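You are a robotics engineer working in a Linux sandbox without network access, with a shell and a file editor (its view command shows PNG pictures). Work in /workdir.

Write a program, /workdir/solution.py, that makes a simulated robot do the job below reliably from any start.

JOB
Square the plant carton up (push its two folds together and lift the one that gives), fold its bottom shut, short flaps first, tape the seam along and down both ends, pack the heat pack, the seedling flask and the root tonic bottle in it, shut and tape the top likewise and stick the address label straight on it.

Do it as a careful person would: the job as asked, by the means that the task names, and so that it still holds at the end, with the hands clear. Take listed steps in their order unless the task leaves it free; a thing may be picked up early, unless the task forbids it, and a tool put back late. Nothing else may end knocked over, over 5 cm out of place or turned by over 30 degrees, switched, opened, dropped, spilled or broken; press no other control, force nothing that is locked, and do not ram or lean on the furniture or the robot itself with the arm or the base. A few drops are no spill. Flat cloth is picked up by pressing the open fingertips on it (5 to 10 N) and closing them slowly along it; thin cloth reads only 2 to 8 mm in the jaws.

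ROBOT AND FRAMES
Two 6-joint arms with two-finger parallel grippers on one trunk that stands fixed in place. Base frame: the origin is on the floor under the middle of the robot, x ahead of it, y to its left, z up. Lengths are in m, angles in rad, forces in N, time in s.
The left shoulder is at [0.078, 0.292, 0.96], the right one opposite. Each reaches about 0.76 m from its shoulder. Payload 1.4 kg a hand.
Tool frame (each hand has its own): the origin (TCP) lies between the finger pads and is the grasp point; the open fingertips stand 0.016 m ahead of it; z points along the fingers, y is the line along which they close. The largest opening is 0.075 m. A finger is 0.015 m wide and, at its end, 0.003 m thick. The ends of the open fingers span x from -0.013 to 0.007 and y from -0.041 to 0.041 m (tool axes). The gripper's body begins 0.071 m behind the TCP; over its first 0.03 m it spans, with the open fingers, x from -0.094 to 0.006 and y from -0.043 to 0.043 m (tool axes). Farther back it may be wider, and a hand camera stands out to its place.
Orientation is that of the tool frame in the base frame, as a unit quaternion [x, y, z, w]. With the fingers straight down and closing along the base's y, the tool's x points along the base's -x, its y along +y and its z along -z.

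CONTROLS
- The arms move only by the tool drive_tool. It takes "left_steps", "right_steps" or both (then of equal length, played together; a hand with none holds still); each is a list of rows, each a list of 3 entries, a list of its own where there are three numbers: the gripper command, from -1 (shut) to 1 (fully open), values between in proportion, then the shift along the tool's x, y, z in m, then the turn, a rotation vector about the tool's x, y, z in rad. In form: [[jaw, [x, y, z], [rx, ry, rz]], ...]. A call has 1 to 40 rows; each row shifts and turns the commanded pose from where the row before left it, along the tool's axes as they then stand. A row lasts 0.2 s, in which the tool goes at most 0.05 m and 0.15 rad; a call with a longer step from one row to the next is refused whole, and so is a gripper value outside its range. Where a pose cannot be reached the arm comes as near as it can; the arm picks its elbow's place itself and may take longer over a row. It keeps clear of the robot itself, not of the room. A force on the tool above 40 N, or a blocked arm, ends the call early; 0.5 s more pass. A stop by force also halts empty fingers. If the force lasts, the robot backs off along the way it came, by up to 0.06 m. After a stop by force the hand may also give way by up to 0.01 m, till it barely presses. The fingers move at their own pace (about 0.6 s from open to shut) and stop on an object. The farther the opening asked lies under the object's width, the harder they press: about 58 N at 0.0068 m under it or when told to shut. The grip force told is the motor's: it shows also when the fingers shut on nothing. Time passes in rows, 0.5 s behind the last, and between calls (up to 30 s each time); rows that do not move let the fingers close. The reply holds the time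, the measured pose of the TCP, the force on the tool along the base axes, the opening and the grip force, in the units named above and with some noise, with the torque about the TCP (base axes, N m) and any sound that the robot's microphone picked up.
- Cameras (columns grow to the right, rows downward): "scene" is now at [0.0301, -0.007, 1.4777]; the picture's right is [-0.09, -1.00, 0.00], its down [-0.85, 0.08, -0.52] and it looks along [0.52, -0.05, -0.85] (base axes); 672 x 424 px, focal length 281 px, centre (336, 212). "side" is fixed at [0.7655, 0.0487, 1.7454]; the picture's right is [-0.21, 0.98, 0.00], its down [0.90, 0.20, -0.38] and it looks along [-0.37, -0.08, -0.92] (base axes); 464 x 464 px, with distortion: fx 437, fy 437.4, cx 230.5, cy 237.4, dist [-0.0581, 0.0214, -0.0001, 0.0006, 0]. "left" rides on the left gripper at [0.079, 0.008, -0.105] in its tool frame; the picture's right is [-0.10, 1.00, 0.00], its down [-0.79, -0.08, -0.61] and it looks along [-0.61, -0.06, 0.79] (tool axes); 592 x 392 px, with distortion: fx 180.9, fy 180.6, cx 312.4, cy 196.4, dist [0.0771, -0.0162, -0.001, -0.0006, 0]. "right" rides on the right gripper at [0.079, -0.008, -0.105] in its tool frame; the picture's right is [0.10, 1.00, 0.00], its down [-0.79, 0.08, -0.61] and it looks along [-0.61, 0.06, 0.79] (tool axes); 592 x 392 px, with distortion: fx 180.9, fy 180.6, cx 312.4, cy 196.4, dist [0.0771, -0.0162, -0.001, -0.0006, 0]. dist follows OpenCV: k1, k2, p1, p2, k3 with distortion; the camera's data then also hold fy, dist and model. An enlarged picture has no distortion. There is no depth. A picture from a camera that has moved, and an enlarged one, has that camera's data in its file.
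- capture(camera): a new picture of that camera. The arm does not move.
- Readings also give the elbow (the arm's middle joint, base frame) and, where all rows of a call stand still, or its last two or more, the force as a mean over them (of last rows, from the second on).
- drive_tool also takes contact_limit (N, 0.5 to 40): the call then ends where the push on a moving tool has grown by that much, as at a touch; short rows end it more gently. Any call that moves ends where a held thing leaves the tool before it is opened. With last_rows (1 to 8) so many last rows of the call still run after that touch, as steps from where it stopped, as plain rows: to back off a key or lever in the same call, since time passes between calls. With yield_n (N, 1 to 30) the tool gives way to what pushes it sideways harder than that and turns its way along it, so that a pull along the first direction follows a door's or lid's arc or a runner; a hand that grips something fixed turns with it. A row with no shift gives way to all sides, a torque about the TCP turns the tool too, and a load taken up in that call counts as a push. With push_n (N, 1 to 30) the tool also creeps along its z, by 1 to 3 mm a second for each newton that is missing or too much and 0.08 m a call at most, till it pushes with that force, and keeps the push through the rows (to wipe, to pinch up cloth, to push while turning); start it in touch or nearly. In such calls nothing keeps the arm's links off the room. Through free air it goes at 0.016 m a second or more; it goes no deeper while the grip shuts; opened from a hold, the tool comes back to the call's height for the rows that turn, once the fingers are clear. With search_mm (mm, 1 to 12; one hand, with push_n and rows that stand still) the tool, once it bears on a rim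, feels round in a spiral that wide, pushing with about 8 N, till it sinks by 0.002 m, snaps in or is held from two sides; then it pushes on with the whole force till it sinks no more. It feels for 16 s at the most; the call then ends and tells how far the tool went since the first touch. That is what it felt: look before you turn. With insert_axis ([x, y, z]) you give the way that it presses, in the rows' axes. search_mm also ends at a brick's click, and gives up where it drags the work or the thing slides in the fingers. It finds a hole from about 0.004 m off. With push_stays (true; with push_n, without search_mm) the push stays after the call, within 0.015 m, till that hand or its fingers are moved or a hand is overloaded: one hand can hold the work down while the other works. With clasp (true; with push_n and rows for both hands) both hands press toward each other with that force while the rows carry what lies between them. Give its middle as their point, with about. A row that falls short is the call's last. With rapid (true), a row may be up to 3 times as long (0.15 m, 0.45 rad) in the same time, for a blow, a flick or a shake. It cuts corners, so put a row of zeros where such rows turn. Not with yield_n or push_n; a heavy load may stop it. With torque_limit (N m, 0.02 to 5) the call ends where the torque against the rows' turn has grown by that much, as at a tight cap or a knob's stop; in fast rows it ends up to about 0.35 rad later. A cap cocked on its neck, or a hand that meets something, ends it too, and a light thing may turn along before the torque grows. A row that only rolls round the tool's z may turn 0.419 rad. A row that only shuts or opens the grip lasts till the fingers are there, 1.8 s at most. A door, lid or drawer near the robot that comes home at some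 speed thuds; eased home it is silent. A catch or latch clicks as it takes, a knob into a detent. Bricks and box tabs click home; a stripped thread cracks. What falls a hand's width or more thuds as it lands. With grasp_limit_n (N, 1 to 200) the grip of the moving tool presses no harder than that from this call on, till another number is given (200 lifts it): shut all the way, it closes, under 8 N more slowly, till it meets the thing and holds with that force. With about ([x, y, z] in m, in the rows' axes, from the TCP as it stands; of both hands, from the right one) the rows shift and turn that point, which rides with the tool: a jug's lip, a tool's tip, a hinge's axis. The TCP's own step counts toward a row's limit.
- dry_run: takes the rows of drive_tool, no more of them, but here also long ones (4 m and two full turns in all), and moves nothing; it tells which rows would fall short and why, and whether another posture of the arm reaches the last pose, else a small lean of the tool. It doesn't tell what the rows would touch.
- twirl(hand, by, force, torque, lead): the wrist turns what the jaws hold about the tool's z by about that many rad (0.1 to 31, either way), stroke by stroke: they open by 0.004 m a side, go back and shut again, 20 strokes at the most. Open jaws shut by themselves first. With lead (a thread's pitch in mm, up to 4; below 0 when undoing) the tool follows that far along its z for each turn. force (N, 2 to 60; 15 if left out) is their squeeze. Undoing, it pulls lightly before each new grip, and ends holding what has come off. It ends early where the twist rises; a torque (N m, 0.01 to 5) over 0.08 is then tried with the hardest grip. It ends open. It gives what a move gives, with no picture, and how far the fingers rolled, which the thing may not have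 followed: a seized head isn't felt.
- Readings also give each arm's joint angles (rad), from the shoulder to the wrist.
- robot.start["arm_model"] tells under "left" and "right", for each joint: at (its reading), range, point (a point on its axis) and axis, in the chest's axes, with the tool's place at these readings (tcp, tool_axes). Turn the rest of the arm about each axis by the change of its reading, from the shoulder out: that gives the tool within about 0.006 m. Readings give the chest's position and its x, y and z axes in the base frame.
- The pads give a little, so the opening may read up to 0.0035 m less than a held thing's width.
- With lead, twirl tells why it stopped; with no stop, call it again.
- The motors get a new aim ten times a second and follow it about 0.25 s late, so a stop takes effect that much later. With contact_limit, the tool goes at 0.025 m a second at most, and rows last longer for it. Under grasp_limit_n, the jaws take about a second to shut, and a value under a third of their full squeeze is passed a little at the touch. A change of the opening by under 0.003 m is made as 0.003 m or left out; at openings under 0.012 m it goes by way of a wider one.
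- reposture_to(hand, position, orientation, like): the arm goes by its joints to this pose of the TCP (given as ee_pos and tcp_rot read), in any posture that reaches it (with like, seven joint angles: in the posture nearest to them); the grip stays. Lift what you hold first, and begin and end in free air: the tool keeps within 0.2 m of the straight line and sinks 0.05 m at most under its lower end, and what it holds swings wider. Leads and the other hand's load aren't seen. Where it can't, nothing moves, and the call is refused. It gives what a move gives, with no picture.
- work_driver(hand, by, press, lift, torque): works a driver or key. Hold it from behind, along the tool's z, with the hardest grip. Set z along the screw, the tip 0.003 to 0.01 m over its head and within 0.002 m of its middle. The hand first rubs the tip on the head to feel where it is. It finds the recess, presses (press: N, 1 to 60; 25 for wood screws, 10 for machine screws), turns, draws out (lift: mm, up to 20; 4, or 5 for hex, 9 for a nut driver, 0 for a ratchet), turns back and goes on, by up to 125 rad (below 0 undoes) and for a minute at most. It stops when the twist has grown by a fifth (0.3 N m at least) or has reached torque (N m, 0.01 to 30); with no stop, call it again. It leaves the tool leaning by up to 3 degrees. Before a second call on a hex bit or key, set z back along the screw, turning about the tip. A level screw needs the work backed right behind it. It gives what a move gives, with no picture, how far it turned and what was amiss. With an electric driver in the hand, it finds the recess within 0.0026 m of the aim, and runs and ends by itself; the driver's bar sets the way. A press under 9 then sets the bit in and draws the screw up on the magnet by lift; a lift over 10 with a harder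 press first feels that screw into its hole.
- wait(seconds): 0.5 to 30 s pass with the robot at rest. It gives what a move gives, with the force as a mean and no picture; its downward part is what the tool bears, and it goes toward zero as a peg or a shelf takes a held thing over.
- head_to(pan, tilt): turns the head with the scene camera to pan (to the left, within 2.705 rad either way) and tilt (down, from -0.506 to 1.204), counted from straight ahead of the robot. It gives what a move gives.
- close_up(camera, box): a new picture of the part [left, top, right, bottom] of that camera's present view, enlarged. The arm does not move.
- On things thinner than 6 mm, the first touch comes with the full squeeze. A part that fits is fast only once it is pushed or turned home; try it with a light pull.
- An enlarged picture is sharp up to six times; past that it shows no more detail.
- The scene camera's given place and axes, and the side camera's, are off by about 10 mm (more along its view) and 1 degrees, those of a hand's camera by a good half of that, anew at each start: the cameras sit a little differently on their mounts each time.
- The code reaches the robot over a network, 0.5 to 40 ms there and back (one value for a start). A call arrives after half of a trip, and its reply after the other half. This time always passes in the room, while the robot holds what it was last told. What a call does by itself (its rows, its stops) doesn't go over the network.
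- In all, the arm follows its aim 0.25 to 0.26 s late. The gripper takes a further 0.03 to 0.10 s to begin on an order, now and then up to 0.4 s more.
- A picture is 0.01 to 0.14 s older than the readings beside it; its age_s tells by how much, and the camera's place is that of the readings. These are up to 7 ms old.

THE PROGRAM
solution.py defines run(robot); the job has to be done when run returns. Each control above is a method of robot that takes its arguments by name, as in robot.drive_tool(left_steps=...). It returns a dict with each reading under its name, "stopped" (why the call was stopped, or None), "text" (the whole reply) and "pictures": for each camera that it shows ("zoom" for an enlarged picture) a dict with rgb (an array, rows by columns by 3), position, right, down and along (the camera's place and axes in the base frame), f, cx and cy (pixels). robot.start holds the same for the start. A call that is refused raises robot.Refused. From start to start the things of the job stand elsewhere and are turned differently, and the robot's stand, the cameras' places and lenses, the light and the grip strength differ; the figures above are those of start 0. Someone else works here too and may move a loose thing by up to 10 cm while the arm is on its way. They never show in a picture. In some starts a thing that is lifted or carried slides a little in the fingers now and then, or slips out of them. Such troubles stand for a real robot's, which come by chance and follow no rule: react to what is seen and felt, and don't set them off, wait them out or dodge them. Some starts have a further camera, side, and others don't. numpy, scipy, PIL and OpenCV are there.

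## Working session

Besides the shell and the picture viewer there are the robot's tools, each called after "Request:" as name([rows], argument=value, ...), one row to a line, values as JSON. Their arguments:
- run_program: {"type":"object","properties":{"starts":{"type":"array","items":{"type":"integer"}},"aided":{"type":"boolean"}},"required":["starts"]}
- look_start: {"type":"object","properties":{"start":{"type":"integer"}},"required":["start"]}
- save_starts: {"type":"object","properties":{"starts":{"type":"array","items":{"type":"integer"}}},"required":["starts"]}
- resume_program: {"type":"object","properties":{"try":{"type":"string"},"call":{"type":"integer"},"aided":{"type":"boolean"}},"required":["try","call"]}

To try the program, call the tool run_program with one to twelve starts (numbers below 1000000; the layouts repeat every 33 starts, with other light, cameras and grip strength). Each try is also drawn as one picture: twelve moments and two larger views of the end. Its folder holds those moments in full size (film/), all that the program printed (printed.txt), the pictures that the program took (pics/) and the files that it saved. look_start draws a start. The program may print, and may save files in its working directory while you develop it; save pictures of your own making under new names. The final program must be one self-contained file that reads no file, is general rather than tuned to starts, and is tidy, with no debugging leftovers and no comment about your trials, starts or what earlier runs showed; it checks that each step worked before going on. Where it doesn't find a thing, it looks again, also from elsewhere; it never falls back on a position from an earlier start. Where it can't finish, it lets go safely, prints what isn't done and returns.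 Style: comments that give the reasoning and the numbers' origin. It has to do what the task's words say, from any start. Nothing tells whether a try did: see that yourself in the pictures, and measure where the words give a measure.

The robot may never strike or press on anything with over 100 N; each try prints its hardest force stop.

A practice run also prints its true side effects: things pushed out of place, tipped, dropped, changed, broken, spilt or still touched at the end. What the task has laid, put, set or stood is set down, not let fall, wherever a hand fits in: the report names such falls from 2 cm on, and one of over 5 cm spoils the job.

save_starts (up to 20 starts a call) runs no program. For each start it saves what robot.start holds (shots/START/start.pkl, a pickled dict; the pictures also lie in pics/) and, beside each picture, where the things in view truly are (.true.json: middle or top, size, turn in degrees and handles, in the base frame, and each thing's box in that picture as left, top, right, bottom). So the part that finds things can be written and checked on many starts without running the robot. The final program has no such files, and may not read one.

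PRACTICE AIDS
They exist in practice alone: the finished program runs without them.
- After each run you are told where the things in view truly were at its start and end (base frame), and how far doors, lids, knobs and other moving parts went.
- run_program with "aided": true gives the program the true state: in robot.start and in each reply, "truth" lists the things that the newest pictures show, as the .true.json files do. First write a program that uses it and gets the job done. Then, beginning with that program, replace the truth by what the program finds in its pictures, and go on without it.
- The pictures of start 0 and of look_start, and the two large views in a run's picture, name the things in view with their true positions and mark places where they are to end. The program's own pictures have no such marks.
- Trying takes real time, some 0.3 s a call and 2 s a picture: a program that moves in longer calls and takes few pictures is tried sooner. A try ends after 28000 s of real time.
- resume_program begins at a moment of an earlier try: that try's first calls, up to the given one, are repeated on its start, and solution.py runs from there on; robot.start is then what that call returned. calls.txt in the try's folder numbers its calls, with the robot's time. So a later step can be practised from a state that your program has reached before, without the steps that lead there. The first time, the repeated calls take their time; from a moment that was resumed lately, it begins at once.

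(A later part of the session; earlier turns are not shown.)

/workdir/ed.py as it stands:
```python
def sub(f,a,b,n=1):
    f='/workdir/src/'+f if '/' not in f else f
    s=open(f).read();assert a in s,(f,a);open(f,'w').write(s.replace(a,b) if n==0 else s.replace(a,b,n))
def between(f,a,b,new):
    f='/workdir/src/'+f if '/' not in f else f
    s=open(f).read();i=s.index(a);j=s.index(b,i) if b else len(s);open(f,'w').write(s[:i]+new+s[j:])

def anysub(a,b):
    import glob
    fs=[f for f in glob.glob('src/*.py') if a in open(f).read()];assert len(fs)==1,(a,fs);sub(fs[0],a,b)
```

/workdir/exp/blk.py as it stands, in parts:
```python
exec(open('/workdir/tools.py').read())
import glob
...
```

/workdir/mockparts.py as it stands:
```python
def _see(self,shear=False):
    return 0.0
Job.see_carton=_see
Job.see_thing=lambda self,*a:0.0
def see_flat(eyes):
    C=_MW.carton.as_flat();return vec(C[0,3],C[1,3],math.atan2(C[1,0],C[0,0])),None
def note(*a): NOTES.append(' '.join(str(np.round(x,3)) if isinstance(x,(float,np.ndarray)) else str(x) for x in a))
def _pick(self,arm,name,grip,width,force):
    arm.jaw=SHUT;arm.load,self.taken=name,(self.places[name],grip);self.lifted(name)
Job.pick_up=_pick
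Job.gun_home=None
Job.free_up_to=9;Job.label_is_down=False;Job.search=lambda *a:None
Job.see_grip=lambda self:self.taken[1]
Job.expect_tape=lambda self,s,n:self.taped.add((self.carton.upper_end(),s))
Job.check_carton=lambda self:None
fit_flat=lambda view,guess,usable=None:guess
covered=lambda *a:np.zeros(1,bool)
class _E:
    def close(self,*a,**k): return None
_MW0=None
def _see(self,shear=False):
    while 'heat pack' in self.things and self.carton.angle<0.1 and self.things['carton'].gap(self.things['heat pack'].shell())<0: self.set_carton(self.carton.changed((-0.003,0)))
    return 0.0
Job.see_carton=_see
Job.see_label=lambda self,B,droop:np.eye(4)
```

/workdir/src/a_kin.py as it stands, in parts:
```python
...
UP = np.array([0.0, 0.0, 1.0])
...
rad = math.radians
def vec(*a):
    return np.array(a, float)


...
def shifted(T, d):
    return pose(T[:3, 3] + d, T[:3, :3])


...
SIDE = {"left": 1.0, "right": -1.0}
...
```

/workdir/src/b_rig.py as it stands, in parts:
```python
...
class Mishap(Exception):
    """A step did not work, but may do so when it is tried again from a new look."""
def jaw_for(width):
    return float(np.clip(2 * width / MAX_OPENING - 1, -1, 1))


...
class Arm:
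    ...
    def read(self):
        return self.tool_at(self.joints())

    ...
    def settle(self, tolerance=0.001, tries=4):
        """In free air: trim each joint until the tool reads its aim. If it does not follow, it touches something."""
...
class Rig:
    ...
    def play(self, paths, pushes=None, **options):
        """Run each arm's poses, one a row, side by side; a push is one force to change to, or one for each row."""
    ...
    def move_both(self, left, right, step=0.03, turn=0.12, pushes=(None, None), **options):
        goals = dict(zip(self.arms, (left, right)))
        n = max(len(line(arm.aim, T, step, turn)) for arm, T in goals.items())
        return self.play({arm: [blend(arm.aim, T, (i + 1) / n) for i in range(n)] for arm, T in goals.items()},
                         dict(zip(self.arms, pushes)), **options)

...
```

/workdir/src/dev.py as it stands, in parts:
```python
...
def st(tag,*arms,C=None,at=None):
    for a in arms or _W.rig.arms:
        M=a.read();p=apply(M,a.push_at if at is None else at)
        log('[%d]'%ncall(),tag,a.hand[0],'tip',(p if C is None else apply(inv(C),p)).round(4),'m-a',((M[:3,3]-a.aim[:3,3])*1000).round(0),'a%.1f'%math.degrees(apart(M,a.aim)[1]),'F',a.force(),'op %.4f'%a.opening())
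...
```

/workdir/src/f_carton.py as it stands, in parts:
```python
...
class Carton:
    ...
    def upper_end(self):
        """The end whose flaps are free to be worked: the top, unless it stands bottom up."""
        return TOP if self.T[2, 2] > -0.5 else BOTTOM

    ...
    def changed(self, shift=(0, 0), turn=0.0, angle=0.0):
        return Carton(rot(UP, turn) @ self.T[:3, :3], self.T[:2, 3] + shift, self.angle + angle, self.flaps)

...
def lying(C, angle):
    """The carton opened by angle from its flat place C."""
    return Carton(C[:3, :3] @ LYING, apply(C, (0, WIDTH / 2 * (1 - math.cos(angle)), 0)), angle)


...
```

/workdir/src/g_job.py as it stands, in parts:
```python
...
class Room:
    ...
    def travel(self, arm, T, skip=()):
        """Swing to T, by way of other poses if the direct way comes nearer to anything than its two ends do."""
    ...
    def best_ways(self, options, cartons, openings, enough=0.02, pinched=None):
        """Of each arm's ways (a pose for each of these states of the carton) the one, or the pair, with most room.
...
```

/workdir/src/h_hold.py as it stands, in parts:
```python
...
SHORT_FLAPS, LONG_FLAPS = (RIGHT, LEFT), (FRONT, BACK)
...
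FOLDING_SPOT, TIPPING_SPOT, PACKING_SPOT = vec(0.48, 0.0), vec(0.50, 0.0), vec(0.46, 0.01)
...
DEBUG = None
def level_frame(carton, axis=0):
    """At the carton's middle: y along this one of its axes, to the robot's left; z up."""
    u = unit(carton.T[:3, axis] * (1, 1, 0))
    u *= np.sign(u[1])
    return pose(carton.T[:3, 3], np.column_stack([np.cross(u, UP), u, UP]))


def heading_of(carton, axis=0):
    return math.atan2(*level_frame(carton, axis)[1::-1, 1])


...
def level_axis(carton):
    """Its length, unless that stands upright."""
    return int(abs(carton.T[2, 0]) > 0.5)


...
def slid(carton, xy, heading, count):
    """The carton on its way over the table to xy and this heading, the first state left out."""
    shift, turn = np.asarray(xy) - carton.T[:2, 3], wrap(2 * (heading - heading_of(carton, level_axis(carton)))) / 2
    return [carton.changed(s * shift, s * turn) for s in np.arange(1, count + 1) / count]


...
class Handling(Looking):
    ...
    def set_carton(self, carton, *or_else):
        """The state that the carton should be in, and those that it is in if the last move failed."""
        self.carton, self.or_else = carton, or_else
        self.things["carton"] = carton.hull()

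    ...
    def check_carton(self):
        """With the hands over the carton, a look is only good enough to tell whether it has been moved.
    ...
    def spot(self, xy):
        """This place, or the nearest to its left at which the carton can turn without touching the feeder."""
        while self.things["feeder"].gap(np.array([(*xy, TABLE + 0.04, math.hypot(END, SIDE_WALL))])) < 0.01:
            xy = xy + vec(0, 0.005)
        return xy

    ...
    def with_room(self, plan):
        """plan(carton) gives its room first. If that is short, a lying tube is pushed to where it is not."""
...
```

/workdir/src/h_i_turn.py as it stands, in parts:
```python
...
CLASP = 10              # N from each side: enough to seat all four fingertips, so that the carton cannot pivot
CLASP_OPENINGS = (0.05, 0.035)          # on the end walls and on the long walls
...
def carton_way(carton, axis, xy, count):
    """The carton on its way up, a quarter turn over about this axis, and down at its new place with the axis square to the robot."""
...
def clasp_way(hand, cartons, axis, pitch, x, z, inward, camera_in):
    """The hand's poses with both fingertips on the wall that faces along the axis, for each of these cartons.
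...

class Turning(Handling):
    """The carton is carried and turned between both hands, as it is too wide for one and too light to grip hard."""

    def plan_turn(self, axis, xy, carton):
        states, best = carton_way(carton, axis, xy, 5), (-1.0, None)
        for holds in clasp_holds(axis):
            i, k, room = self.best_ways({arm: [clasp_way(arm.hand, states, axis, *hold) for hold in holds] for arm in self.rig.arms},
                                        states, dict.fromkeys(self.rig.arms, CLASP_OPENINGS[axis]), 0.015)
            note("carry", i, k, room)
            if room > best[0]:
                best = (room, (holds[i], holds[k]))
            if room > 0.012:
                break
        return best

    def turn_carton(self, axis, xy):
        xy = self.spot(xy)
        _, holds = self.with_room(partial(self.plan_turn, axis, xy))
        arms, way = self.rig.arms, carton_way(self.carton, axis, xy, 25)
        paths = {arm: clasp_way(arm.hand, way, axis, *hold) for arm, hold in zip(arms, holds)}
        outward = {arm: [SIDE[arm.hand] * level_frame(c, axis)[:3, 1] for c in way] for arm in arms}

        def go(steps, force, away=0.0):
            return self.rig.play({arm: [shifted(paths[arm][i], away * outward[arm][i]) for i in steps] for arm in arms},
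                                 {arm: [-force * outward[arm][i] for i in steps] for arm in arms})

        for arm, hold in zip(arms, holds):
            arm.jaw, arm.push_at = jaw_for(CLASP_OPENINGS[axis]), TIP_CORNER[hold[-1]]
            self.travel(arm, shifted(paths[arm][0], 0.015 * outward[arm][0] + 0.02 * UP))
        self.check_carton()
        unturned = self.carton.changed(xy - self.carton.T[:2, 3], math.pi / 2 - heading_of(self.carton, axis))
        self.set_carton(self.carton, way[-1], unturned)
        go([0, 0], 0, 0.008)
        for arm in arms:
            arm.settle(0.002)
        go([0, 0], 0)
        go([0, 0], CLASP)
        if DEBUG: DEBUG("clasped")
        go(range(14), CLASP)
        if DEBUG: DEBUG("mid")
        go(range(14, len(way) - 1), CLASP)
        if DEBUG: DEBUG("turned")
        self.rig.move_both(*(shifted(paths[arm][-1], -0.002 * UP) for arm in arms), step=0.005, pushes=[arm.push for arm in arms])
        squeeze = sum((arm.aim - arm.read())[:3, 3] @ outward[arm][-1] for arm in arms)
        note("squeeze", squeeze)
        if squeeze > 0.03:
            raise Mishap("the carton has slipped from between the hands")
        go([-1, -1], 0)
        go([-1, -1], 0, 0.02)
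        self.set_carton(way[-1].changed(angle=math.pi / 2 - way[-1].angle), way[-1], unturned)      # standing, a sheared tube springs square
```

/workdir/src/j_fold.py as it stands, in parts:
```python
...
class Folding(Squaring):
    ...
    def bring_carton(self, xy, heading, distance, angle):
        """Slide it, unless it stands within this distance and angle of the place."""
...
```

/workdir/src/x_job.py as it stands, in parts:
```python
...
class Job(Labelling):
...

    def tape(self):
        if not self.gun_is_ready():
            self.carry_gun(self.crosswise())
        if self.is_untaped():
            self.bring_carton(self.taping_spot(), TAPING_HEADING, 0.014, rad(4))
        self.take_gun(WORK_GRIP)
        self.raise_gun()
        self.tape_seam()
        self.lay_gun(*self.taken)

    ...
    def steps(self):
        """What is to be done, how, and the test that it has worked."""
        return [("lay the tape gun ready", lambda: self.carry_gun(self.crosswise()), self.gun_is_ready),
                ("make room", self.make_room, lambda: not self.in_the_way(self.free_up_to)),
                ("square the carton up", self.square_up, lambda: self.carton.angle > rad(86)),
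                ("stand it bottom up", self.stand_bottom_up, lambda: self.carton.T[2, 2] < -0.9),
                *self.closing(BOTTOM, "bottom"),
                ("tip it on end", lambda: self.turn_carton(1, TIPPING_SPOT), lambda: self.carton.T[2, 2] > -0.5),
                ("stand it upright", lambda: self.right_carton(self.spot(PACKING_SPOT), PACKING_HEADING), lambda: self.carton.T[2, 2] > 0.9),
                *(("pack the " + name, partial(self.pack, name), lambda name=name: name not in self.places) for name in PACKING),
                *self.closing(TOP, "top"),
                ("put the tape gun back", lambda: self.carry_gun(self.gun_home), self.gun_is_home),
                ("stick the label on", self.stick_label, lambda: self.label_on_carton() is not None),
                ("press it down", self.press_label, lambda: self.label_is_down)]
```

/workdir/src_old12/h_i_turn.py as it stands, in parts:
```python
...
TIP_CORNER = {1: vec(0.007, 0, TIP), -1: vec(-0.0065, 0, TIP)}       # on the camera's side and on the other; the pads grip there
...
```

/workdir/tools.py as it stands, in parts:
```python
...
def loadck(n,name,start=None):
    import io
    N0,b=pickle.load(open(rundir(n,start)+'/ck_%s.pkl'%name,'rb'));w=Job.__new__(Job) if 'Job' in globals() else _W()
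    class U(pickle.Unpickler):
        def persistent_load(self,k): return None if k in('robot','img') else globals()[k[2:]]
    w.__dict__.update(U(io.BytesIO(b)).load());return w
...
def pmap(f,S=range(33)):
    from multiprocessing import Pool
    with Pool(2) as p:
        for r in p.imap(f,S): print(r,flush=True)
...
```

```bash
cd /workdir; cat > /tmp/t8c.py <<'E'
exec(open('tools.py').read())
def note(*a): pass
import itertools
def clasp_holds(axis):
    return [[(rad(pitch), x, 0.03, rad(55), camera_in) for camera_in in (-1, 1) for pitch in (20, 25, 15, 10)] for x in (-0.075,)]
W={s:loadck(136,'8',s) for s in (233,237,239,240,241)}
W[207]=loadck(133,'8',207);W[216]=loadck(131,'8',216)
def f(a):
    x,y,h=a;out=[]
    for s,w in W.items():
        c0=w.carton;c=c0.changed(w.spot(vec(x,y))-c0.T[:2,3],rad(h)-heading_of(c0))
        out.append(round(w.plan_turn(1,w.spot(TIPPING_SPOT),c)[0]*1000))
    return a,out
pmap(f,list(itertools.product((0.46,0.48,0.50),(0.0,0.03),(0,12,24))))
E
python3 /tmp/t8c.py
```

```text
((0.46, 0.0, 0), [15, 15, 15, 15, 15, 15, 14])
((0.46, 0.0, 12), [10, 11, 12, 4, 14, 2, -3])
((0.46, 0.0, 24), [14, 15, 14, 1, 15, 3, 2])
((0.46, 0.03, 0), [15, 15, 15, 15, 15, 15, 14])
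((0.46, 0.03, 12), [5, 8, 9, 4, 13, 2, -6])
((0.46, 0.03, 24), [5, 5, 6, 1, 10, 3, -8])
((0.48, 0.0, 0), [15, 15, 15, 15, 15, 15, 14])
((0.48, 0.0, 12), [15, 15, 15, 12, 15, 11, 4])
((0.48, 0.0, 24), [15, 15, 15, 6, 15, 7, 5])
((0.48, 0.03, 0), [15, 15, 15, 15, 15, 15, 14])
((0.48, 0.03, 12), [13, 15, 15, 12, 15, 11, 2])
((0.48, 0.03, 24), [8, 10, 10, 6, 14, 7, -4])
((0.5, 0.0, 0), [15, 15, 15, 15, 15, 15, 14])
((0.5, 0.0, 12), [15, 15, 15, 15, 15, 15, 10])
((0.5, 0.0, 24), [15, 15, 15, 6, 15, 11, 8])
((0.5, 0.03, 0), [15, 15, 15, 15, 15, 15, 14])
((0.5, 0.03, 12), [15, 15, 15, 15, 15, 15, 9])
((0.5, 0.03, 24), [13, 15, 14, 6, 15, 11, 1])
```

```bash
cd /workdir; cat src/k_tape.py
```

```text
# --------------------------------------------------------------------- taping
# The gun's frame lies in its handle: x toward the roller, y toward the side of the roll, z along the roll's axis.
# It lays tape toward its -y, and the blade behind the roller bites when the handle is leant far back.

ROLLER, ROLLER_RADIUS = vec(0.236, -0.033, 0), 0.012
GUN_WEIGHT, GUN_MIDDLE = 4.0, vec(0.115, 0.015, 0)
HANDLE_WIDTH = 0.022
GUN_LIFT = 0.05                         # its sagging head then clears the table by 2 cm
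FINGER_EDGE = vec(0.005, 0, TIP)        # where sloping fingers touch a level face
# The tape takes from about 4.5 N on and drags with 1 N. Card slides at a quarter of its load, between hand and
# top alike, so the hand that holds the carton presses with as much as it can without counting as blocked.
WALL_PUSH, TOP_PUSH, DRAG, HOLD_PUSH = 5.7, 8.0, 1.1, 15.0
TAB = 0.052                             # how far the roller goes down each end
SPRUNG = rad(54)                        # where long flaps rest that have been pressed shut
STRETCHES = ("near end", "top", "far end")
FIRST_LEAN, LAST_LEAN = rad(8), rad(-52)
# The wrist cannot roll far enough to hold the gun upright in the grip in which it can take it from its place,
# so the gun is laid down crosswise and taken again with the hand turned round.
WORK_GRIP = pose((0.04, 0, -0.004), frame(-UP, -EY))
# In the other grips the wide side of the fingers faces the roll, and clears it only if they lean by 20 degrees.
CARRYING_GRIPS = [pose(WORK_GRIP[:3, 3], rot(EY, -rad(lean)) @ frame(-UP, EY)) for lean in (20, 27, 34, 41)]
GUN_BALLS = np.array([(x, 0, 0, 0.017) for x in np.linspace(-0.045, 0.075, 6)] + [(*ROLL, 0.03)]
                     + [(*(ROLL + vec(0.044 * math.cos(a), 0.044 * math.sin(a), z)), 0.011)
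                        for a in np.arange(14) * math.pi / 7 for z in (-0.018, 0.018)]
                     + [(x, y, z, 0.012) for x, y in (ROLLER[:2], (0.215, -0.018), (0.19, -0.02), (0.195, 0.005)) for z in (-0.016, 0.016)])
ROLL_FACE = [("green", disc(ROLL + 0.025 * UP, 0.037, 0.0), silhouette), ("tape", disc(ROLL + 0.025 * UP, 0.054, 0.0), silhouette)]


def seam_frame(carton):
    """At the middle of the shut upper face: x along the seam, away from the robot, z up."""
    s = unit(carton.T[:3, 0] * (1, 1, 0))
    s *= np.sign(s[0] + s[1])
    return pose(carton.T[:3, 3] + RIM * UP, np.column_stack([s, np.cross(UP, s), UP]))


def gun_pose(x, z, lean, y=0.0):
    """In the seam's frame: the gun with the roller's middle at (x, y, z) and the handle leant back by lean."""
    R = rot(EY, -lean) @ np.column_stack([-UP, -EX, EY])
    return pose(vec(x, y, z) - R @ ROLLER, R)


def hold_pose(x, heading, slope, z=0.0):
    """In the seam's frame: the open right hand with a fingertip on each long flap."""
    return tip_pose(vec(x, 0, z), pointing(rad(heading), rad(slope), math.pi), FINGER_EDGE)


class Taping(Folding):
    """The left hand works the gun while the right hand holds the flaps down."""

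    def take_gun(self, grip):
        arm = self.rig.left
        arm.jaw = OPEN
        T = self.reach_for("gun", arm, lambda: (lean_in(arm, shifted(self.places["gun"] @ grip, 0.08 * UP)), self.places["gun"] @ grip))
        arm.move(shifted(T, 0.035 * UP))
        self.close_in(arm, "gun", T)
        self.pick_up(arm, "gun", grip, HANDLE_WIDTH, 200)
        if self.gun_home is None:
            self.gun_home = self.taken[0]
        self.hold_gun(grip)
        arm.move(shifted(T, GUN_LIFT * UP))

    def hold_gun(self, grip):
        arm = self.rig.left
        self.taken, self.held["left"] = (self.taken[0], grip), placed_balls(inv(grip), GUN_BALLS)
        arm.weight, arm.weight_at, arm.push_at = GUN_WEIGHT, apply(inv(grip), GUN_MIDDLE), apply(inv(grip), ROLLER)

    def raise_gun(self):
        arm = self.rig.left
        arm.move(lean_in(arm, shifted(arm.aim, max(0.0, TABLE + 0.145 - arm.aim[2, 3]) * UP)))

    def see_grip(self):
        """The work grip as it really is: the gun can slide and tilt between the pads, and its roll shows how far."""
        T, view = self.rig.left.read(), self.eyes.look("left")
        maps = colour_maps(view, plan_grid(0.3, 0.6, -0.2, 0.2, TABLE, 0.01))

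        def gun(x):
            return T @ inv(pose(WORK_GRIP[:3, 3] + (x[0], 0, x[1]), rot(EY, x[2]) @ WORK_GRIP[:3, :3]))

        G, share = max((fit_parts(view, maps, ROLL_FACE, lambda x: gun(x + (slide, 0, tilt)), (0.01, 0.003, 0.1))
                        for slide in (0, -0.008, -0.016, 0.008) for tilt in (0, -0.08, -0.16, 0.08)), key=lambda fit: fit[1])
        note("grip", (inv(G) @ T)[:3, 3] - WORK_GRIP[:3, 3], "roller", apply(WORK_GRIP @ inv(T) @ G, ROLLER) - ROLLER, "share %.2f" % share)
        if DEBUG: DEBUG("grip")
        if share < 0.1:
            raise Mishap("the gun sits badly in the hand")
        return inv(G) @ T

    def lay_gun(self, G, grip):
        """The heavy gun is carried no higher than it has to be."""
        arm, T = self.rig.left, shifted(G @ grip, GUN_LIFT * UP)
        ways = [through(arm.aim, [shifted(blend(arm.aim, T, 0.5), (*d, 0)), T]) for d in
                ((0, 0), (-0.05, 0), (0, 0.05), (-0.08, -0.03), (-0.1, -0.08))] if arm.aim[2, 3] < T[2, 3] + 0.02 else []
        need = min(0.01, *(self.gap(arm, P, ("table",)) - 0.003 for P in (arm.aim, T)))
        way = next((way for way in ways if min(self.gap(arm, P, ("table",)) for P in way) > need), None)
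        note("low way", way is not None)
        if way:
            self.rig.play({arm: way})
        else:
            self.raise_gun()
            self.travel(arm, lean_in(arm, shifted(G @ grip, 0.12 * UP)))
        arm.move(T, shifted(G @ grip, 0.02 * UP))
        arm.settle(0.002)
        arm.move(G @ grip, step=0.005)
        self.laid(arm, G)
        arm.move(arm.aim)
        arm.grip(OPEN)
        arm.move(shifted(G @ grip, 0.035 * UP), lean_in(arm, shifted(G @ grip, 0.08 * UP)))

    def carry_gun(self, G):
        """Lay the gun at G, with the fingers as upright as the reach allows."""
        arm = self.rig.left
        grip = max(CARRYING_GRIPS, key=lambda grip: min(0.12, *(arm.margin(shifted(P @ grip, 0.04 * UP)) for P in (G, self.places["gun"]))))
        self.take_gun(grip)
        self.lay_gun(G, grip)

    def crosswise(self):
        """A place for the gun on the free front of the bench, square to the arm and far to the left."""
        arm, others, best = self.rig.left, [t for name, t in self.things.items() if name != "gun"], (-1.0, None)
        for x in self.table_edge + vec(-0.02, 0.005, 0.03, 0.055, 0.08):
            for y in self.bench_edge + np.arange(0.04, 0.22, 0.02):
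                R = rot(UP, math.atan2(y + 0.09 - BASE_Y, x - 0.09 - BASE_X) - rad(95))
                G = pose(vec(x, y, TABLE) - R @ ROLL, R) @ STANCE["gun"]
                room = min(clearance(placed_balls(G, GUN_BALLS), others),
                           *(self.gap(arm, shifted(G @ grip, z * UP), ("arm", "gun", "table"), MAX_OPENING)
                             for grip in (WORK_GRIP, CARRYING_GRIPS[0]) for z in (0, 0.04)))
                best = max(best, (min(room, 0.015) + 0.03 * (y - x), G), key=lambda b: b[0])
        return best[1]

    def roller(self):
        """Where the roller's middle is in the seam's frame."""
        arm = self.rig.left
        return apply(inv(self.seam) @ arm.read(), arm.push_at)

    def steer(self, x, z, lean, along, up, step=0.005):
        """Take the roller to (x, z) with this push, and keep it over the seam. Returns where it got to."""
        self.rig.left.move(self.seam @ gun_pose(x, z, lean, self.across) @ self.taken[1], step=step, turn=0.07,
                           push=self.seam[:3, :3] @ vec(along, 0, up))
        self.sounds += self.rig.reply.get("heard") or ""
        at = self.roller()
        self.across = np.clip(self.across - 0.6 * at[1], -0.015, 0.015)
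        note("steer", vec(x, z, lean, along, up), at, self.rig.reply.get("heard"))
        return at

    def expect_roller(self, is_on_track):
        if not is_on_track or abs(self.roller()[1]) > 0.018:
            raise Mishap("the roller has left the seam")

    def expect_tape(self, stretch, rips):
        """The tape rips off its roll audibly for every 2 cm that are laid."""
        note("rips", stretch, self.sounds.count("rip"))
        if self.sounds.count("rip") >= rips:
            self.taped.add((self.carton.upper_end(), stretch))
        self.sounds = ""
        if (self.carton.upper_end(), stretch) not in self.taped:
            raise Mishap("the tape did not take on the " + stretch)

    def shut_long_flaps(self):
        """Catch both sprung flaps from above. Near their free edges they take less force to hold down."""
        arm, S = self.rig.right, self.seam

        def at(z):      # steep fingers keep the camera, which hangs under the hand, off the flaps
            return lean_in(arm, S @ hold_pose(0.05, 10, 58, z), apply(S, (0.05, 0, z)))

        arm.jaw, arm.push_at = OPEN, FINGER_EDGE
        self.travel(arm, at(0.09))
        self.check_carton()
        arm.move(at(0.065))
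        arm.settle()
        arm.move(at(0.042), step=0.006)
        for z, opening, force in ((0.03, 0.075, 7), (0.015, 0.075, 10), (0.006, 0.05, 12), (0.002, 0.045, 12.5)):
            arm.jaw = jaw_for(opening)
            arm.move(at(z), step=0.005, push=-force * UP)
        self.set_carton(with_flaps(self.carton, LONG_FLAPS, math.pi / 2))
        self.rig.call("wait", seconds=SET_TIME)
        note("shut", apply(inv(S) @ arm.read(), FINGER_EDGE))
        if not -0.009 < apply(inv(S) @ arm.read(), FINGER_EDGE)[2] < 0.015:
            raise Mishap("the long flaps do not shut")

    def hold_aside(self):
        """Swing the holding arm aside to make room for the gun."""
        arm = self.rig.right
        arm.jaw = OPEN
        arm.move(self.seam @ hold_pose(0.05, 73, 22), turn=0.06, push=-11 * UP)
        arm.move(arm.aim, push=-HOLD_PUSH * UP)
        note("held", apply(inv(self.seam) @ arm.read(), FINGER_EDGE))

    def lift_hold(self, height=0.05):
        arm = self.rig.right
        arm.move(arm.aim, push=-4 * UP)
        arm.move(*(lean_in(arm, shifted(arm.aim, s * height * UP)) for s in (0.5, 1)), step=0.01)

    def tape_first_end(self):
        """Up the near wall and round its edge. The soft arm would spring past the edge, so the push is eased there."""
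        r, lean = ROLLER_RADIUS, FIRST_LEAN
        self.across = 0.0
        aside, near = (self.seam @ gun_pose(-END - r - 0.02, -TAB, lean, y) for y in (0.04, 0))
        self.travel(self.rig.left, aside @ self.taken[1])       # the swing must keep well clear of the holding arm's elbow
        self.hold_gun(self.see_grip())
        self.rig.left.move(near @ self.taken[1])
        self.rig.left.settle(0.0015, 3)
        self.steer(-END - r, -TAB, lean, 0, 0)
        wall = self.steer(-END - r, -TAB, lean, 2, 0)[0]
        self.steer(wall, -TAB, lean, 4, 0)
        self.steer(wall, -TAB, lean, WALL_PUSH, DRAG / 2)
        high = 0.0      # under the push the soft arm rides up the wall
        for z in (-0.036, -0.021, -0.008):
            at = self.steer(wall, z - high, lean, WALL_PUSH, DRAG)
            self.expect_roller(at[0] < wall + 0.022)
            high += at[2] - z
        z = -0.004 - high / 2
        wall = self.steer(wall, z, lean, 2, DRAG)[0]
        while self.steer(wall, z := z + 0.004, lean, 2, DRAG)[0] < wall + 0.008:
            self.expect_roller(z < 0.035)
        x = edge = wall + r - 0.004        # the grip gives
        while self.steer(x := max(x + 0.004, edge + 0.014), z, lean, DRAG / 2, DRAG)[0] < edge + 0.01:
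            self.expect_roller(x < edge + 0.035)
        for force in (1.5, 4, TOP_PUSH):
            self.expect_roller(self.steer(x, r, lean, DRAG / 2, -force)[2] > 0)
        self.steer(edge + 0.045, r, lean, DRAG / 2, -TOP_PUSH)
        self.expect_tape("near end", 2)
        self.see_grip()
        return edge

    def tape_top(self, edge):
        r = ROLLER_RADIUS
        self.lift_hold()
        self.park(self.rig.right)
        for s in np.arange(1, 6) / 5:
            lean = FIRST_LEAN + s * (LAST_LEAN - FIRST_LEAN)
            self.expect_roller(self.steer(edge + 0.04 + s * (2 * END - 0.07), r, lean, DRAG / 2, -TOP_PUSH, 0.008)[2] > -0.004)
        self.expect_tape("top", 4)
        self.see_grip()
        arm, T = self.rig.right, self.seam @ hold_pose(-0.04, 20, 45)
        self.travel(arm, shifted(T, 0.03 * UP))
        arm.settle(0.002)
        arm.move(T, step=0.008, push=-3 * UP)
        arm.move(T, push=-9 * UP)
        arm.move(T, push=-HOLD_PUSH * UP)

    def tape_last_end(self, edge):
        r, lean, x = ROLLER_RADIUS, LAST_LEAN, edge - 0.014
        self.steer(x, r, lean, DRAG / 2, -TOP_PUSH)
        top = self.steer(x, r, lean, DRAG / 2, -2.5)[2]
        while self.steer(x := x + 0.004, top, lean, DRAG / 2, -2.5)[2] > top - 0.009:
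            self.expect_roller(x < edge + 0.04)
        z, x = -0.012, max(x - 0.004, edge + r)
        while (at := self.steer(x, z, lean, -1, -DRAG / 2))[2] > -0.01:
            self.expect_roller((z := z - 0.004) > -0.032)
        sag = max(0.0, z - at[2] - 0.004)
        wall = self.steer(x, z + sag, lean, -3, -DRAG / 2)[0]
        for z in (z, -0.035, -TAB):
            self.expect_roller(self.steer(wall, z + sag, lean, -WALL_PUSH, -DRAG / 2)[0] > wall - 0.015)
        self.steer(wall, -TAB, lean, 0, 0)
        self.steer(wall + 0.02, -TAB + 0.01, rad(-42), 0, 0)
        self.steer(wall + 0.025, 0.06, rad(-25), 0, 0, 0.012)
        self.expect_tape("far end", 1)

    def break_off(self):
        """The gun leaves first, while the other hand still holds the carton against the tape's pull.

        That hand then rises above the flaps, which may spring up after it.
        """
        left, right = self.rig.arms
        near = [arm for arm in self.rig.arms if self.things["carton"].gap(self.balls(arm, arm.read())) < 0.03]
        if "rip" in self.sounds:
            self.taped.add((self.carton.upper_end(), "begun"))
        if (self.carton.upper_end(), "top") not in self.taped and self.carton.flaps[self.carton.upper_end()][FRONT] > SPRUNG:
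            self.set_carton(with_flaps(self.carton, LONG_FLAPS, SPRUNG))
        left.restart()
        try:
            if left in near:
                out = self.seam[:3, :3] @ vec(0.015 * np.sign(self.roller()[0]), 0.008, 0.01)
                left.move(shifted(left.aim, out), lean_in(left, shifted(left.aim, out + self.seam[:3, :3] @ vec(0, 0.05, 0.11))), step=0.012)
        finally:
            if right in near:
                self.lift_hold(0.1)

    def is_untaped(self):
        return all(end != self.carton.upper_end() for end, _ in self.taped)

    def tape_seam(self):
        self.seam, self.sounds = seam_frame(self.carton), ""
        try:
            self.shut_long_flaps()
            self.hold_aside()
            edge = self.tape_first_end()
            self.tape_top(edge)
            self.tape_last_end(edge + 2 * END)
        except Mishap:
            self.break_off()
            raise
        self.lift_hold()
        self.park(self.rig.right)
```

```bash
cd /workdir; cp -r src src_old19; python3 - <<'E'
exec(open('ed.py').read())
between('h_i_turn.py','def clasp_holds(axis):','class Turning','''def clasp_holds(axis):
    """For each spot on the two walls, the holds there. Both hands must press at the same spot, or the carton spins.

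    The two fingertips stand along the wall's length where they can: that keeps the soft tube from shearing.
    """
    if axis == 1:
        return [[(rad(pitch), x, 0.028, rad(inward), camera_in) for camera_in in (-1, 1) for inward in (55, 50) for pitch in (20, 15, 10, 25, 30, 35)]
                for x in (-0.075, 0, 0.03, -0.04)]
    return [[(rad(pitch), x, z, rad(inward), camera_in) for camera_in in (-1, 1) for inward in (60, 70, 80, 50)
             for pitch in (0, 15, -15, -30, -45) if abs(x) + 0.026 * math.sin(rad(abs(pitch))) < 0.048]
            for x, z in ((-0.03, 0.04), (-0.02, 0.025), (-0.038, 0.05))]


''')
s=open('src/h_i_turn.py').read()
s=s[:s.index('class Turning')]+'''class Turning(Handling):
    """The carton is carried and turned between both hands, as it is too wide for one and too light to grip hard."""

    def plan_clasp(self, axis, states):
        """The room and both hands' holds for taking the carton through these states."""
        best = (-1.0, None)
        for holds in clasp_holds(axis):
            i, k, room = self.best_ways({arm: [clasp_way(arm.hand, states, axis, *hold) for hold in holds] for arm in self.rig.arms},
                                        states, dict.fromkeys(self.rig.arms, CLASP_OPENINGS[axis]), 0.015)
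            note("carry", i, k, room)
            if room > best[0]:
                best = (room, (holds[i], holds[k]))
            if room > 0.012:
                break
        return best

    def carry_carton(self, axis, holds, way, *or_else):
        """Clasp the carton, take it through the states of way, and let go."""
        arms = self.rig.arms
        paths = {arm: clasp_way(arm.hand, way, axis, *hold) for arm, hold in zip(arms, holds)}
        outward = {arm: [SIDE[arm.hand] * level_frame(c, axis)[:3, 1] for c in way] for arm in arms}

        def go(steps, force, away=0.0):
            return self.rig.play({arm: [shifted(paths[arm][i], away * outward[arm][i]) for i in steps] for arm in arms},
                                 {arm: [-force * outward[arm][i] for i in steps] for arm in arms})

        for arm, hold in zip(arms, holds):
            arm.jaw, arm.push_at = jaw_for(CLASP_OPENINGS[axis]), TIP_CORNER[hold[-1]]
            self.travel(arm, shifted(paths[arm][0], 0.015 * outward[arm][0] + 0.02 * UP))
        self.check_carton()
        self.set_carton(self.carton, way[-1], *or_else)
        go([0, 0], 0, 0.008)
        for arm in arms:
            arm.settle(0.002)
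        go([0, 0], 0)
        go([0, 0], CLASP)
        if DEBUG: DEBUG("clasped")
        go(range(len(way) - 1), CLASP)
        if DEBUG: DEBUG("turned")
        self.rig.move_both(*(shifted(paths[arm][-1], -0.002 * UP) for arm in arms), step=0.005, pushes=[arm.push for arm in arms])
        squeeze = sum((arm.aim - arm.read())[:3, 3] @ outward[arm][-1] for arm in arms)
        note("squeeze", squeeze)
        if squeeze > 0.03:
            raise Mishap("the carton has slipped from between the hands")
        go([-1, -1], 0)
        go([-1, -1], 0, 0.02)
        self.set_carton(way[-1].changed(angle=math.pi / 2 - way[-1].angle), way[-1], *or_else)      # standing, a sheared tube springs square

    def turn_carton(self, axis, xy):
        xy = self.spot(xy)
        _, holds = self.with_room(lambda carton: self.plan_clasp(axis, carton_way(carton, axis, xy, 5)))
        unturned = self.carton.changed(xy - self.carton.T[:2, 3], math.pi / 2 - heading_of(self.carton, axis))
        self.carry_carton(axis, holds, carton_way(self.carton, axis, xy, 25), unturned)

    def slide_carton(self, xy, heading):
        """Once its long flaps are down there is none left to lead it by, and it is slid between both hands."""
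        if level_axis(self.carton) or self.carton.flaps[self.carton.upper_end()][list(LONG_FLAPS)].min() < rad(60):
            return super().slide_carton(xy, heading)
        room, holds = self.plan_clasp(1, [self.carton] + slid(self.carton, xy, heading, 3))
        if room < -0.004:
            raise Mishap("the hands find no room to slide the carton")
        self.carry_carton(1, holds, [self.carton] + slid(self.carton, xy, heading, 10))
'''
open('src/h_i_turn.py','w').write(s)
sub('x_job.py','''    def tape(self):''','''    def tip_on_end(self):
        self.bring_carton(FOLDING_SPOT, 0.0, 0.03, rad(7))
        self.turn_carton(1, TIPPING_SPOT)

    def tape(self):''')
sub('x_job.py','lambda: self.turn_carton(1, TIPPING_SPOT), lambda','self.tip_on_end, lambda')
E
grep -n "plan_turn\|def play" src/*.py mockparts.py; sed -n '/def play/,/def move_both/p' src/b_rig.py
cat > /tmp/t8.py <<'E'
exec(open('tools.py').read())
def note(*a): pass
def f(a):
    w=loadck(*a);c=w.carton;st=[c]+slid(c,w.spot(FOLDING_SPOT),0.0,3);r,h=w.plan_clasp(1,st);r2,h2=w.plan_clasp(1,carton_way(st[-1],1,w.spot(TIPPING_SPOT),5))
    return a,round(math.degrees(heading_of(c))),round(r*1000),[(round(math.degrees(x[0])),x[1],x[4]) for x in h],round(r2*1000),[(round(math.degrees(x[0])),x[1],x[4]) for x in h2]
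L=[(int(p.split('/')[-2][:3]),'8',int(p.split('/')[-2].split('start')[1])) for p in sorted(glob.glob('runs/12[89]_*/ck_8.pkl')+glob.glob('runs/13*/ck_8.pkl'))]
pmap(f,L)
E
python3 /tmp/t8.py
```

```text
src/b_rig.py:180:    def play(self, paths, pushes=None, **options):
src/h_square.py:227:            room = self.plan_turn(0, self.spot(FOLDING_SPOT), lying(C, math.pi / 2))[0]
    def play(self, paths, pushes=None, **options):
        """Run each arm's poses, one a row, side by side; a push is one force to change to, or one for each row."""
        n, commands = max(len(p) for p in paths.values()), {}
        for arm, path in paths.items():
            push = (pushes or {}).get(arm)
            push = np.zeros(3) if push is None else np.asarray(push, float)
            pushed = push if push.ndim == 2 else np.linspace(arm.push, push, n + 1)[1:]
            commands[arm] = [arm.command(path[min(i, len(path) - 1)], pushed[i]) for i in range(n)]
            arm.push = pushed[-1]
        try:
            while n:
                held = {arm: [arm.told] * n for arm in self.arms}
                done = self.drive(commands, options)
                if stop := self.reply["stopped"]:       # a harmless one, after which both arms need their commands again
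                    commands, done = {**held, **commands}, min(done, n - 1)
                    if "blocked" in stop:
                        self.left.told = commands[self.left][done]
                        self.left.confirm_told()
                        if done == n - 1:
                            del commands[self.left]
                commands, n = {arm: c[done:] for arm, c in commands.items()}, n - done
        except Mishap:
            for arm in self.arms if self.reply["stopped"] else paths:
                arm.restart()
            raise

    def drive(self, commands, options):
        """Send as many of these motor poses as one call takes, and return how many are behind us.

        drive_tool's rows count from the commanded pose, which the robot does not tell, so it is tracked here.
        """
        poses, ends = {arm: [arm.told] for arm in commands}, []
        for goals in zip(*commands.values()):
            parts = max(len(line(p[-1], T, 0.048, 0.145)) for p, T in zip(poses.values(), goals))
            if ends and ends[-1] + parts > 40:
                break
            for p, T in zip(poses.values(), goals):
                p += [blend(p[-1], T, (k + 1) / parts) for k in range(parts)]
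            ends.append(len(p) - 1)
        reply = self.call("drive_tool", **options, **{
            arm.hand + "_steps": [[arm.jaw, D[:3, 3].tolist(), rotvec(D[:3, :3]).tolist()] for D in map(np.matmul, map(inv, p), p[1:])]
            for arm, p in poses.items()})
        # A stop ends the call, and so does a row that falls short.
        stop = re.match(r"stopped in row (\d+) \((left|right)", reply["stopped"] or "")
        short = {hand: (int(row), float(d), float(a)) for hand, row, d, a in re.findall(
            r"(left|right) hand out of reach.*?row (\d+).*?short by ([\d.]+) m and ([\d.]+) rad", reply["text"])}
        row = int(stop[1]) if stop else min((s[0] for s in short.values()), default=ends[-1])
        for arm, p in poses.items():
            arm.told = p[row]
            if arm.hand in short:
                d, a = apart(p[row - 1], p[row])
                back = short[arm.hand][1] / d if d > 0.2 * a else short[arm.hand][2] / max(a, 1e-6)
                arm.told = blend(p[row], p[row - 1], min(1.0, back))
            arm.told_is_sure &= not short
        for arm in self.arms if reply["stopped"] else ():       # a stop resets both commands to the measured poses
            arm.told, arm.told_is_sure = arm.motor_pose(), False
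        if reply["stopped"] and not (stop and self.arm(stop[2]).is_false_alarm(reply["stopped"], poses, row)):
            raise Mishap(reply["stopped"])
        if any(d > 0.015 or a > 0.08 for _, d, a in short.values()):
            raise Mishap("an arm was held back short of its aim")
        return max(1, sum(end <= row for end in ends))

    def move_both(self, left, right, step=0.03, turn=0.12, pushes=(None, None), **options):
((128, '8', 200), 30, 15, [(35, 0.03, -1), (20, 0.03, 1)], 15, [(20, -0.075, -1), (20, -0.075, -1)])
((128, '8', 202), 27, 15, [(35, 0, -1), (20, 0, 1)], 15, [(25, -0.075, -1), (20, -0.075, -1)])
((128, '8', 212), 29, 15, [(35, 0, -1), (20, 0, 1)], 15, [(20, -0.075, -1), (25, -0.075, -1)])
((128, '8', 218), 31, 13, [(30, -0.075, -1), (20, -0.075, 1)], 15, [(20, -0.075, -1), (20, -0.075, -1)])
((128, '8', 220), 30, 15, [(35, 0.03, -1), (20, 0.03, 1)], 15, [(20, -0.075, -1), (20, -0.075, -1)])
((128, '8', 226), 28, 15, [(25, 0, -1), (20, 0, 1)], 15, [(20, -0.075, -1), (20, -0.075, -1)])
((128, '8', 227), 31, 12, [(35, 0, -1), (20, 0, 1)], 13, [(30, -0.075, 1), (20, -0.075, -1)])
((128, '8', 230), 29, 15, [(35, 0, -1), (20, 0, 1)], 15, [(20, -0.075, -1), (20, -0.075, -1)])
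((131, '8', 216), 33, 5, [(35, 0.03, -1), (20, 0.03, 1)], 14, [(25, -0.075, -1), (20, -0.075, -1)])
((133, '8', 207), 30, 14, [(35, 0, -1), (20, 0, 1)], 15, [(20, -0.075, 1), (20, -0.075, -1)])
((136, '8', 232), 26, 15, [(30, 0, -1), (25, 0, -1)], 15, [(20, -0.075, -1), (20, -0.075, -1)])
((136, '8', 233), 25, 14, [(35, 0, -1), (25, 0, -1)], 15, [(20, -0.075, -1), (20, -0.075, -1)])
((136, '8', 234), 25, 15, [(30, 0, -1), (25, 0, -1)], 15, [(20, -0.075, -1), (20, -0.075, -1)])
((136, '8', 235), 22, 15, [(35, 0, -1), (25, 0, -1)], 15, [(20, -0.075, -1), (20, -0.075, -1)])
((136, '8', 236), 26, 15, [(30, 0, -1), (25, 0, -1)], 15, [(20, -0.075, -1), (20, -0.075, -1)])
((136, '8', 237), 22, 15, [(30, 0, -1), (25, 0, -1)], 15, [(20, -0.075, -1), (20, -0.075, -1)])
((136, '8', 238), 25, 15, [(35, 0, -1), (25, 0, -1)], 15, [(20, -0.075, -1), (20, -0.075, -1)])
((136, '8', 239), 26, 15, [(35, 0, -1), (25, 0, -1)], 15, [(20, -0.075, -1), (20, -0.075, -1)])
((136, '8', 240), 29, 15, [(35, 0.03, -1), (20, 0.03, 1)], 15, [(20, -0.075, 1), (20, -0.075, -1)])
((136, '8', 241), 25, 15, [(30, 0, -1), (25, 0, -1)], 15, [(20, -0.075, -1), (20, -0.075, -1)])
```

```bash
cd /workdir; python3 - <<'E'
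exec(open('ed.py').read())
sub('h_square.py','room = self.plan_turn(0, self.spot(FOLDING_SPOT), lying(C, math.pi / 2))[0]','room = self.plan_turn(0, self.spot(FOLDING_SPOT), lying(C, math.pi / 2))[0]')
sub('h_i_turn.py','''    def turn_carton(self, axis, xy):
        xy = self.spot(xy)
        _, holds = self.with_room(lambda carton: self.plan_clasp(axis, carton_way(carton, axis, xy, 5)))
''','''    def plan_turn(self, axis, xy, carton):
        return self.plan_clasp(axis, carton_way(carton, axis, xy, 5))

    def turn_carton(self, axis, xy):
        xy = self.spot(xy)
        _, holds = self.with_room(partial(self.plan_turn, axis, xy))
''')
E
./md 136 235 8 2 "clasped turned"; grep -n "steer\|shut\|held\|rips\|MISHAP\|grip \|^S\|STEP" runs/136_start232/log.txt | sed -n '/S16/,$p' | head -5; W=170 ./lv 136 232 | grep -n "" | sed -n '/S16/,$p' | head -40
```

```text
resume try runs/136_start235 call 446
```

Request:
resume_program(try="runs/136_start235", call=446, aided=true)

```text
start 235: the program ran to its end; ended at 804 s after 62 calls; force stops 0; side effects: none; picture: runs/137_start235/film.png
truly, at the start (base frame, m): heat pack middle [0.694, 0.195, 0.751], turned 8.0 degrees; plant carton inside top [0.455, 0.058, 0.818], turned -83.0 degrees; seedling flask middle [0.46, 0.244, 0.779], turned -16.0 degrees; root tonic bottle middle [0.676, 0.113, 0.781], turned -168.0 degrees; address label middle [0.585, -0.337, 0.815], turned -118.0 degrees; plant carton back bottom flap middle [0.429, -0.096, 0.751], turned to 0.0 degrees (shut 90.0, open 0.0); plant carton front bottom flap middle [0.411, 0.053, 0.742], turned to 0.0 degrees (shut 90.0, open 0.0); plant carton left bottom flap middle [0.411, 0.088, 0.748], turned to 0.0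 degrees (shut 90.0, open 0.0); plant carton back wall middle [0.522, -0.085, 0.751], turned to 178.0 degrees (shut 90.0, open 0.0); plant carton left wall middle [0.5, 0.099, 0.748], turned to 2.0 degrees (shut 90.0, open 0.0); plant carton back top flap middle [0.615, -0.074, 0.751], turned to 0.0 degrees (shut 90.0, open 0.0); plant carton left top flap middle [0.589, 0.11, 0.748], turned to 0.0 degrees (shut 90.0, open 0.0); plant carton front top flap middle [0.597, 0.075, 0.742], turned to 0.0 degrees (shut 90.0, open 0.0)
truly, at the end (base frame, m): plant carton middle [0.49, 0.091, 0.797], turned -35.0 degrees; heat pack middle [0.589, 0.325, 0.751], turned 5.0 degrees; plant carton inside top [0.446, 0.028, 0.748], turned -35.0 degrees; seedling flask middle [0.388, 0.385, 0.779], turned -3.0 degrees; root tonic bottle middle [0.467, 0.383, 0.781], turned -135.0 degrees; address label middle [0.585, -0.337, 0.815], turned -118.0 degrees; green tape gun middle [0.298, 0.62, 0.769], turned -28.0 degrees; pot deck middle [0.568, -0.595, 0.754], turned -2.0 degrees; parts block middle [0.458, -0.82, 0.748], turned -90.0 degrees
truly, parts that move: plant carton back bottom flap turns from 90 (shut) to 0 (open) degrees: 0 at the start, -18.1 to 90.4 on the way, 90.3 at the end; plant carton front bottom flap turns from 90 (shut) to 0 (open) degrees: 0 at the start, -0.8 to 90.4 on the way, 90.4 at the end; plant carton left bottom flap turns from 90 (shut) to 0 (open) degrees: 0 at the start, 0 to 151.5 on the way, 90.4 at the end; plant carton back wall turns from 90 (shut) to 0 (open) degrees: 178 at the start, 45 to 178 on the way, 87.6 at the end; plant carton left wall turns from 90 (shut) to 0 (open) degrees: 2 at the start, 2 to 135 on the way, 92.4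 at the end; plant carton back top flap turns from 90 (shut) to 0 (open) degrees: 0 at the start, 0 to 3 on the way, 0.9 at the end; plant carton left top flap turns from 90 (shut) to 0 (open) degrees: 0 at the start, 0 to 1.3 on the way, 1.3 at the end; plant carton front top flap turns from 90 (shut) to 0 (open) degrees: 0 at the start, -2 to 2.1 on the way, 0.9 at the end
```

```bash
cd /workdir; W=150 ./lv 137 | head -30; cat lv; grep -n "^step\|^S[0-9]" runs/136_start232/log.txt | tail -3;  head -3 runs/136_start232/log.txt
```

```text
===== 8 tip it on end cpu 1
[449] carton False [0.4371 0.04   0.871 ] 90.0 [48911] fill 0.975 off 0.0066
[458] clasped l tip [0.4091 0.1141 0.9017] m-a [ 1. -0.  3.] a0.5 F [-4.6 10.8  2. ] op 0.0350
[458] clasped r tip [ 0.4655 -0.0306  0.9005] m-a [-0.  1.  1.] a0.4 F [ 6.3 -8.6 -1.6] op 0.0360
   T  [0.405, 0.114, 0.872] -157.0 90 {'Kb': 90.3, 'Kt': 0.0, 'bw': 87.6, 'Fb': 90.4, 'Ft': 1.2, 'Lb': 91.0, 'Lt': 0.0, 'lw': 92.4, 'Rb': 95.0, 'rw': 
[460] turned l tip [0.473  0.0834 0.9016] m-a [0. 1. 3.] a0.9 F [-8.8  8.8  3.9] op 0.0350
[460] turned r tip [ 0.4791 -0.071   0.9004] m-a [0. 3. 1.] a0.7 F [  5.5 -10.4  -4.5] op 0.0360
   T  [0.469, 0.087, 0.873] -176.0 90 {'Kb': 90.3, 'Kt': 1.0, 'bw': 87.6, 'Fb': 90.4, 'Ft': 0.9, 'Lb': 91.0, 'Lt': 0.0, 'lw': 92.4, 'Rb': 95.0, 'rw': 
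[461] squeeze 0.0026211191032761987
[466] carton False [0.4806 0.0025 0.871 ] 90.0 [53055, 53055] fill 0.970 off 0.0048
[470] with room 0.015 0.017 None
[473] carton False [0.48   0.0019 0.871 ] 90.0 [53535] fill 0.978 off 0.0012
[479] clasped l tip [0.4051 0.078  0.9013] m-a [ 1. -1.  2.] a0.9 F [-3.7 11.  -0.5] op 0.0350
[479] clasped r tip [ 0.4084 -0.0776  0.9002] m-a [ 1. -0.  1.] a0.6 F [ -0.6 -11.4  -1.1] op 0.0360
   T  [0.478, 0.083, 0.871] -179.0 90 {'Kb': 90.3, 'Kt': 0.9, 'bw': 87.6, 'Fb': 90.4, 'Ft': 0.9, 'Lb': 90.9, 'lw': 92.4, 'Rb': 95.0, 'Rt': -0.0, 'rw':
[481] turned l tip [0.5299 0.0794 0.949 ] m-a [2. 1. 0.] a2.0 F [-12.9   4.   -1.1] op 0.0350
[481] turned r tip [ 0.5222 -0.0738  0.9407] m-a [-6.  5. -8.] a1.9 F [-15.7  -2.3  -2.3] op 0.0360
   T  [0.503, 0.09, 0.881] -107.0 94 {'Kb': 90.3, 'Kt': 0.9, 'bw': 87.6, 'Fb': 90.4, 'Ft': 0.9, 'Lb': 90.7, 'Lt': 0.0, 'lw': 92.4, 'Rt': -0.0, 'rw': 9
[482] squeeze 0.003577168241964898
[487] carton False [0.505  0.0156 0.8535] 90.0 [34509, 34509, 31305] fill 0.941 off 0.0174
   T  [0.501, 0.092, 0.854] 91.0 88 {}
===== 9 stand it upright cpu 7
[494] carton False [0.4988 0.015  0.8535] 90.0 [28494] fill 0.962 off 0.0063
[496] at flap [-0.0005  0.0014  0.0009]
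[497] pinch 0.07 0.0031 19.5
[503] carton False [0.4363 0.0263 0.7973] 90.0 [36669] fill 0.939 off 0.0301
   T  [0.49, 0.091, 0.797] -35.0 90 {}
#!/bin/bash
# ./lv [RUN [START]] : short log of the last (or a given) run
if [ -z "$1" ]; then d=$(ls -d runs/* | sort -t/ -k2 -n | tail -1); else d=$(ls -d runs/$(printf %03d $1)_start${2:-*} | head -1); fi
grep -v "\] see \|^   I\|CKPT\|pinch . \(left\|right\)\|\] carry\|\] steer" $d/log.txt | cut -c1-${W:-130}
[44] calibration [0.3 0.1 0.5 0.3 0.6 0.3 0.3 0.4 0.3 0.2 0.3 0.4 0.2 1.5 0.5 0.3 0.2]
[44] scene [ 0.0021 -0.0017 -0.0103  0.0072 -0.001  -0.0052] [ 0.4719 -0.0431 -0.0039]
[48] fallen? heat pack [ 0.6768 -0.2207] score 0.28 share 0.19
```

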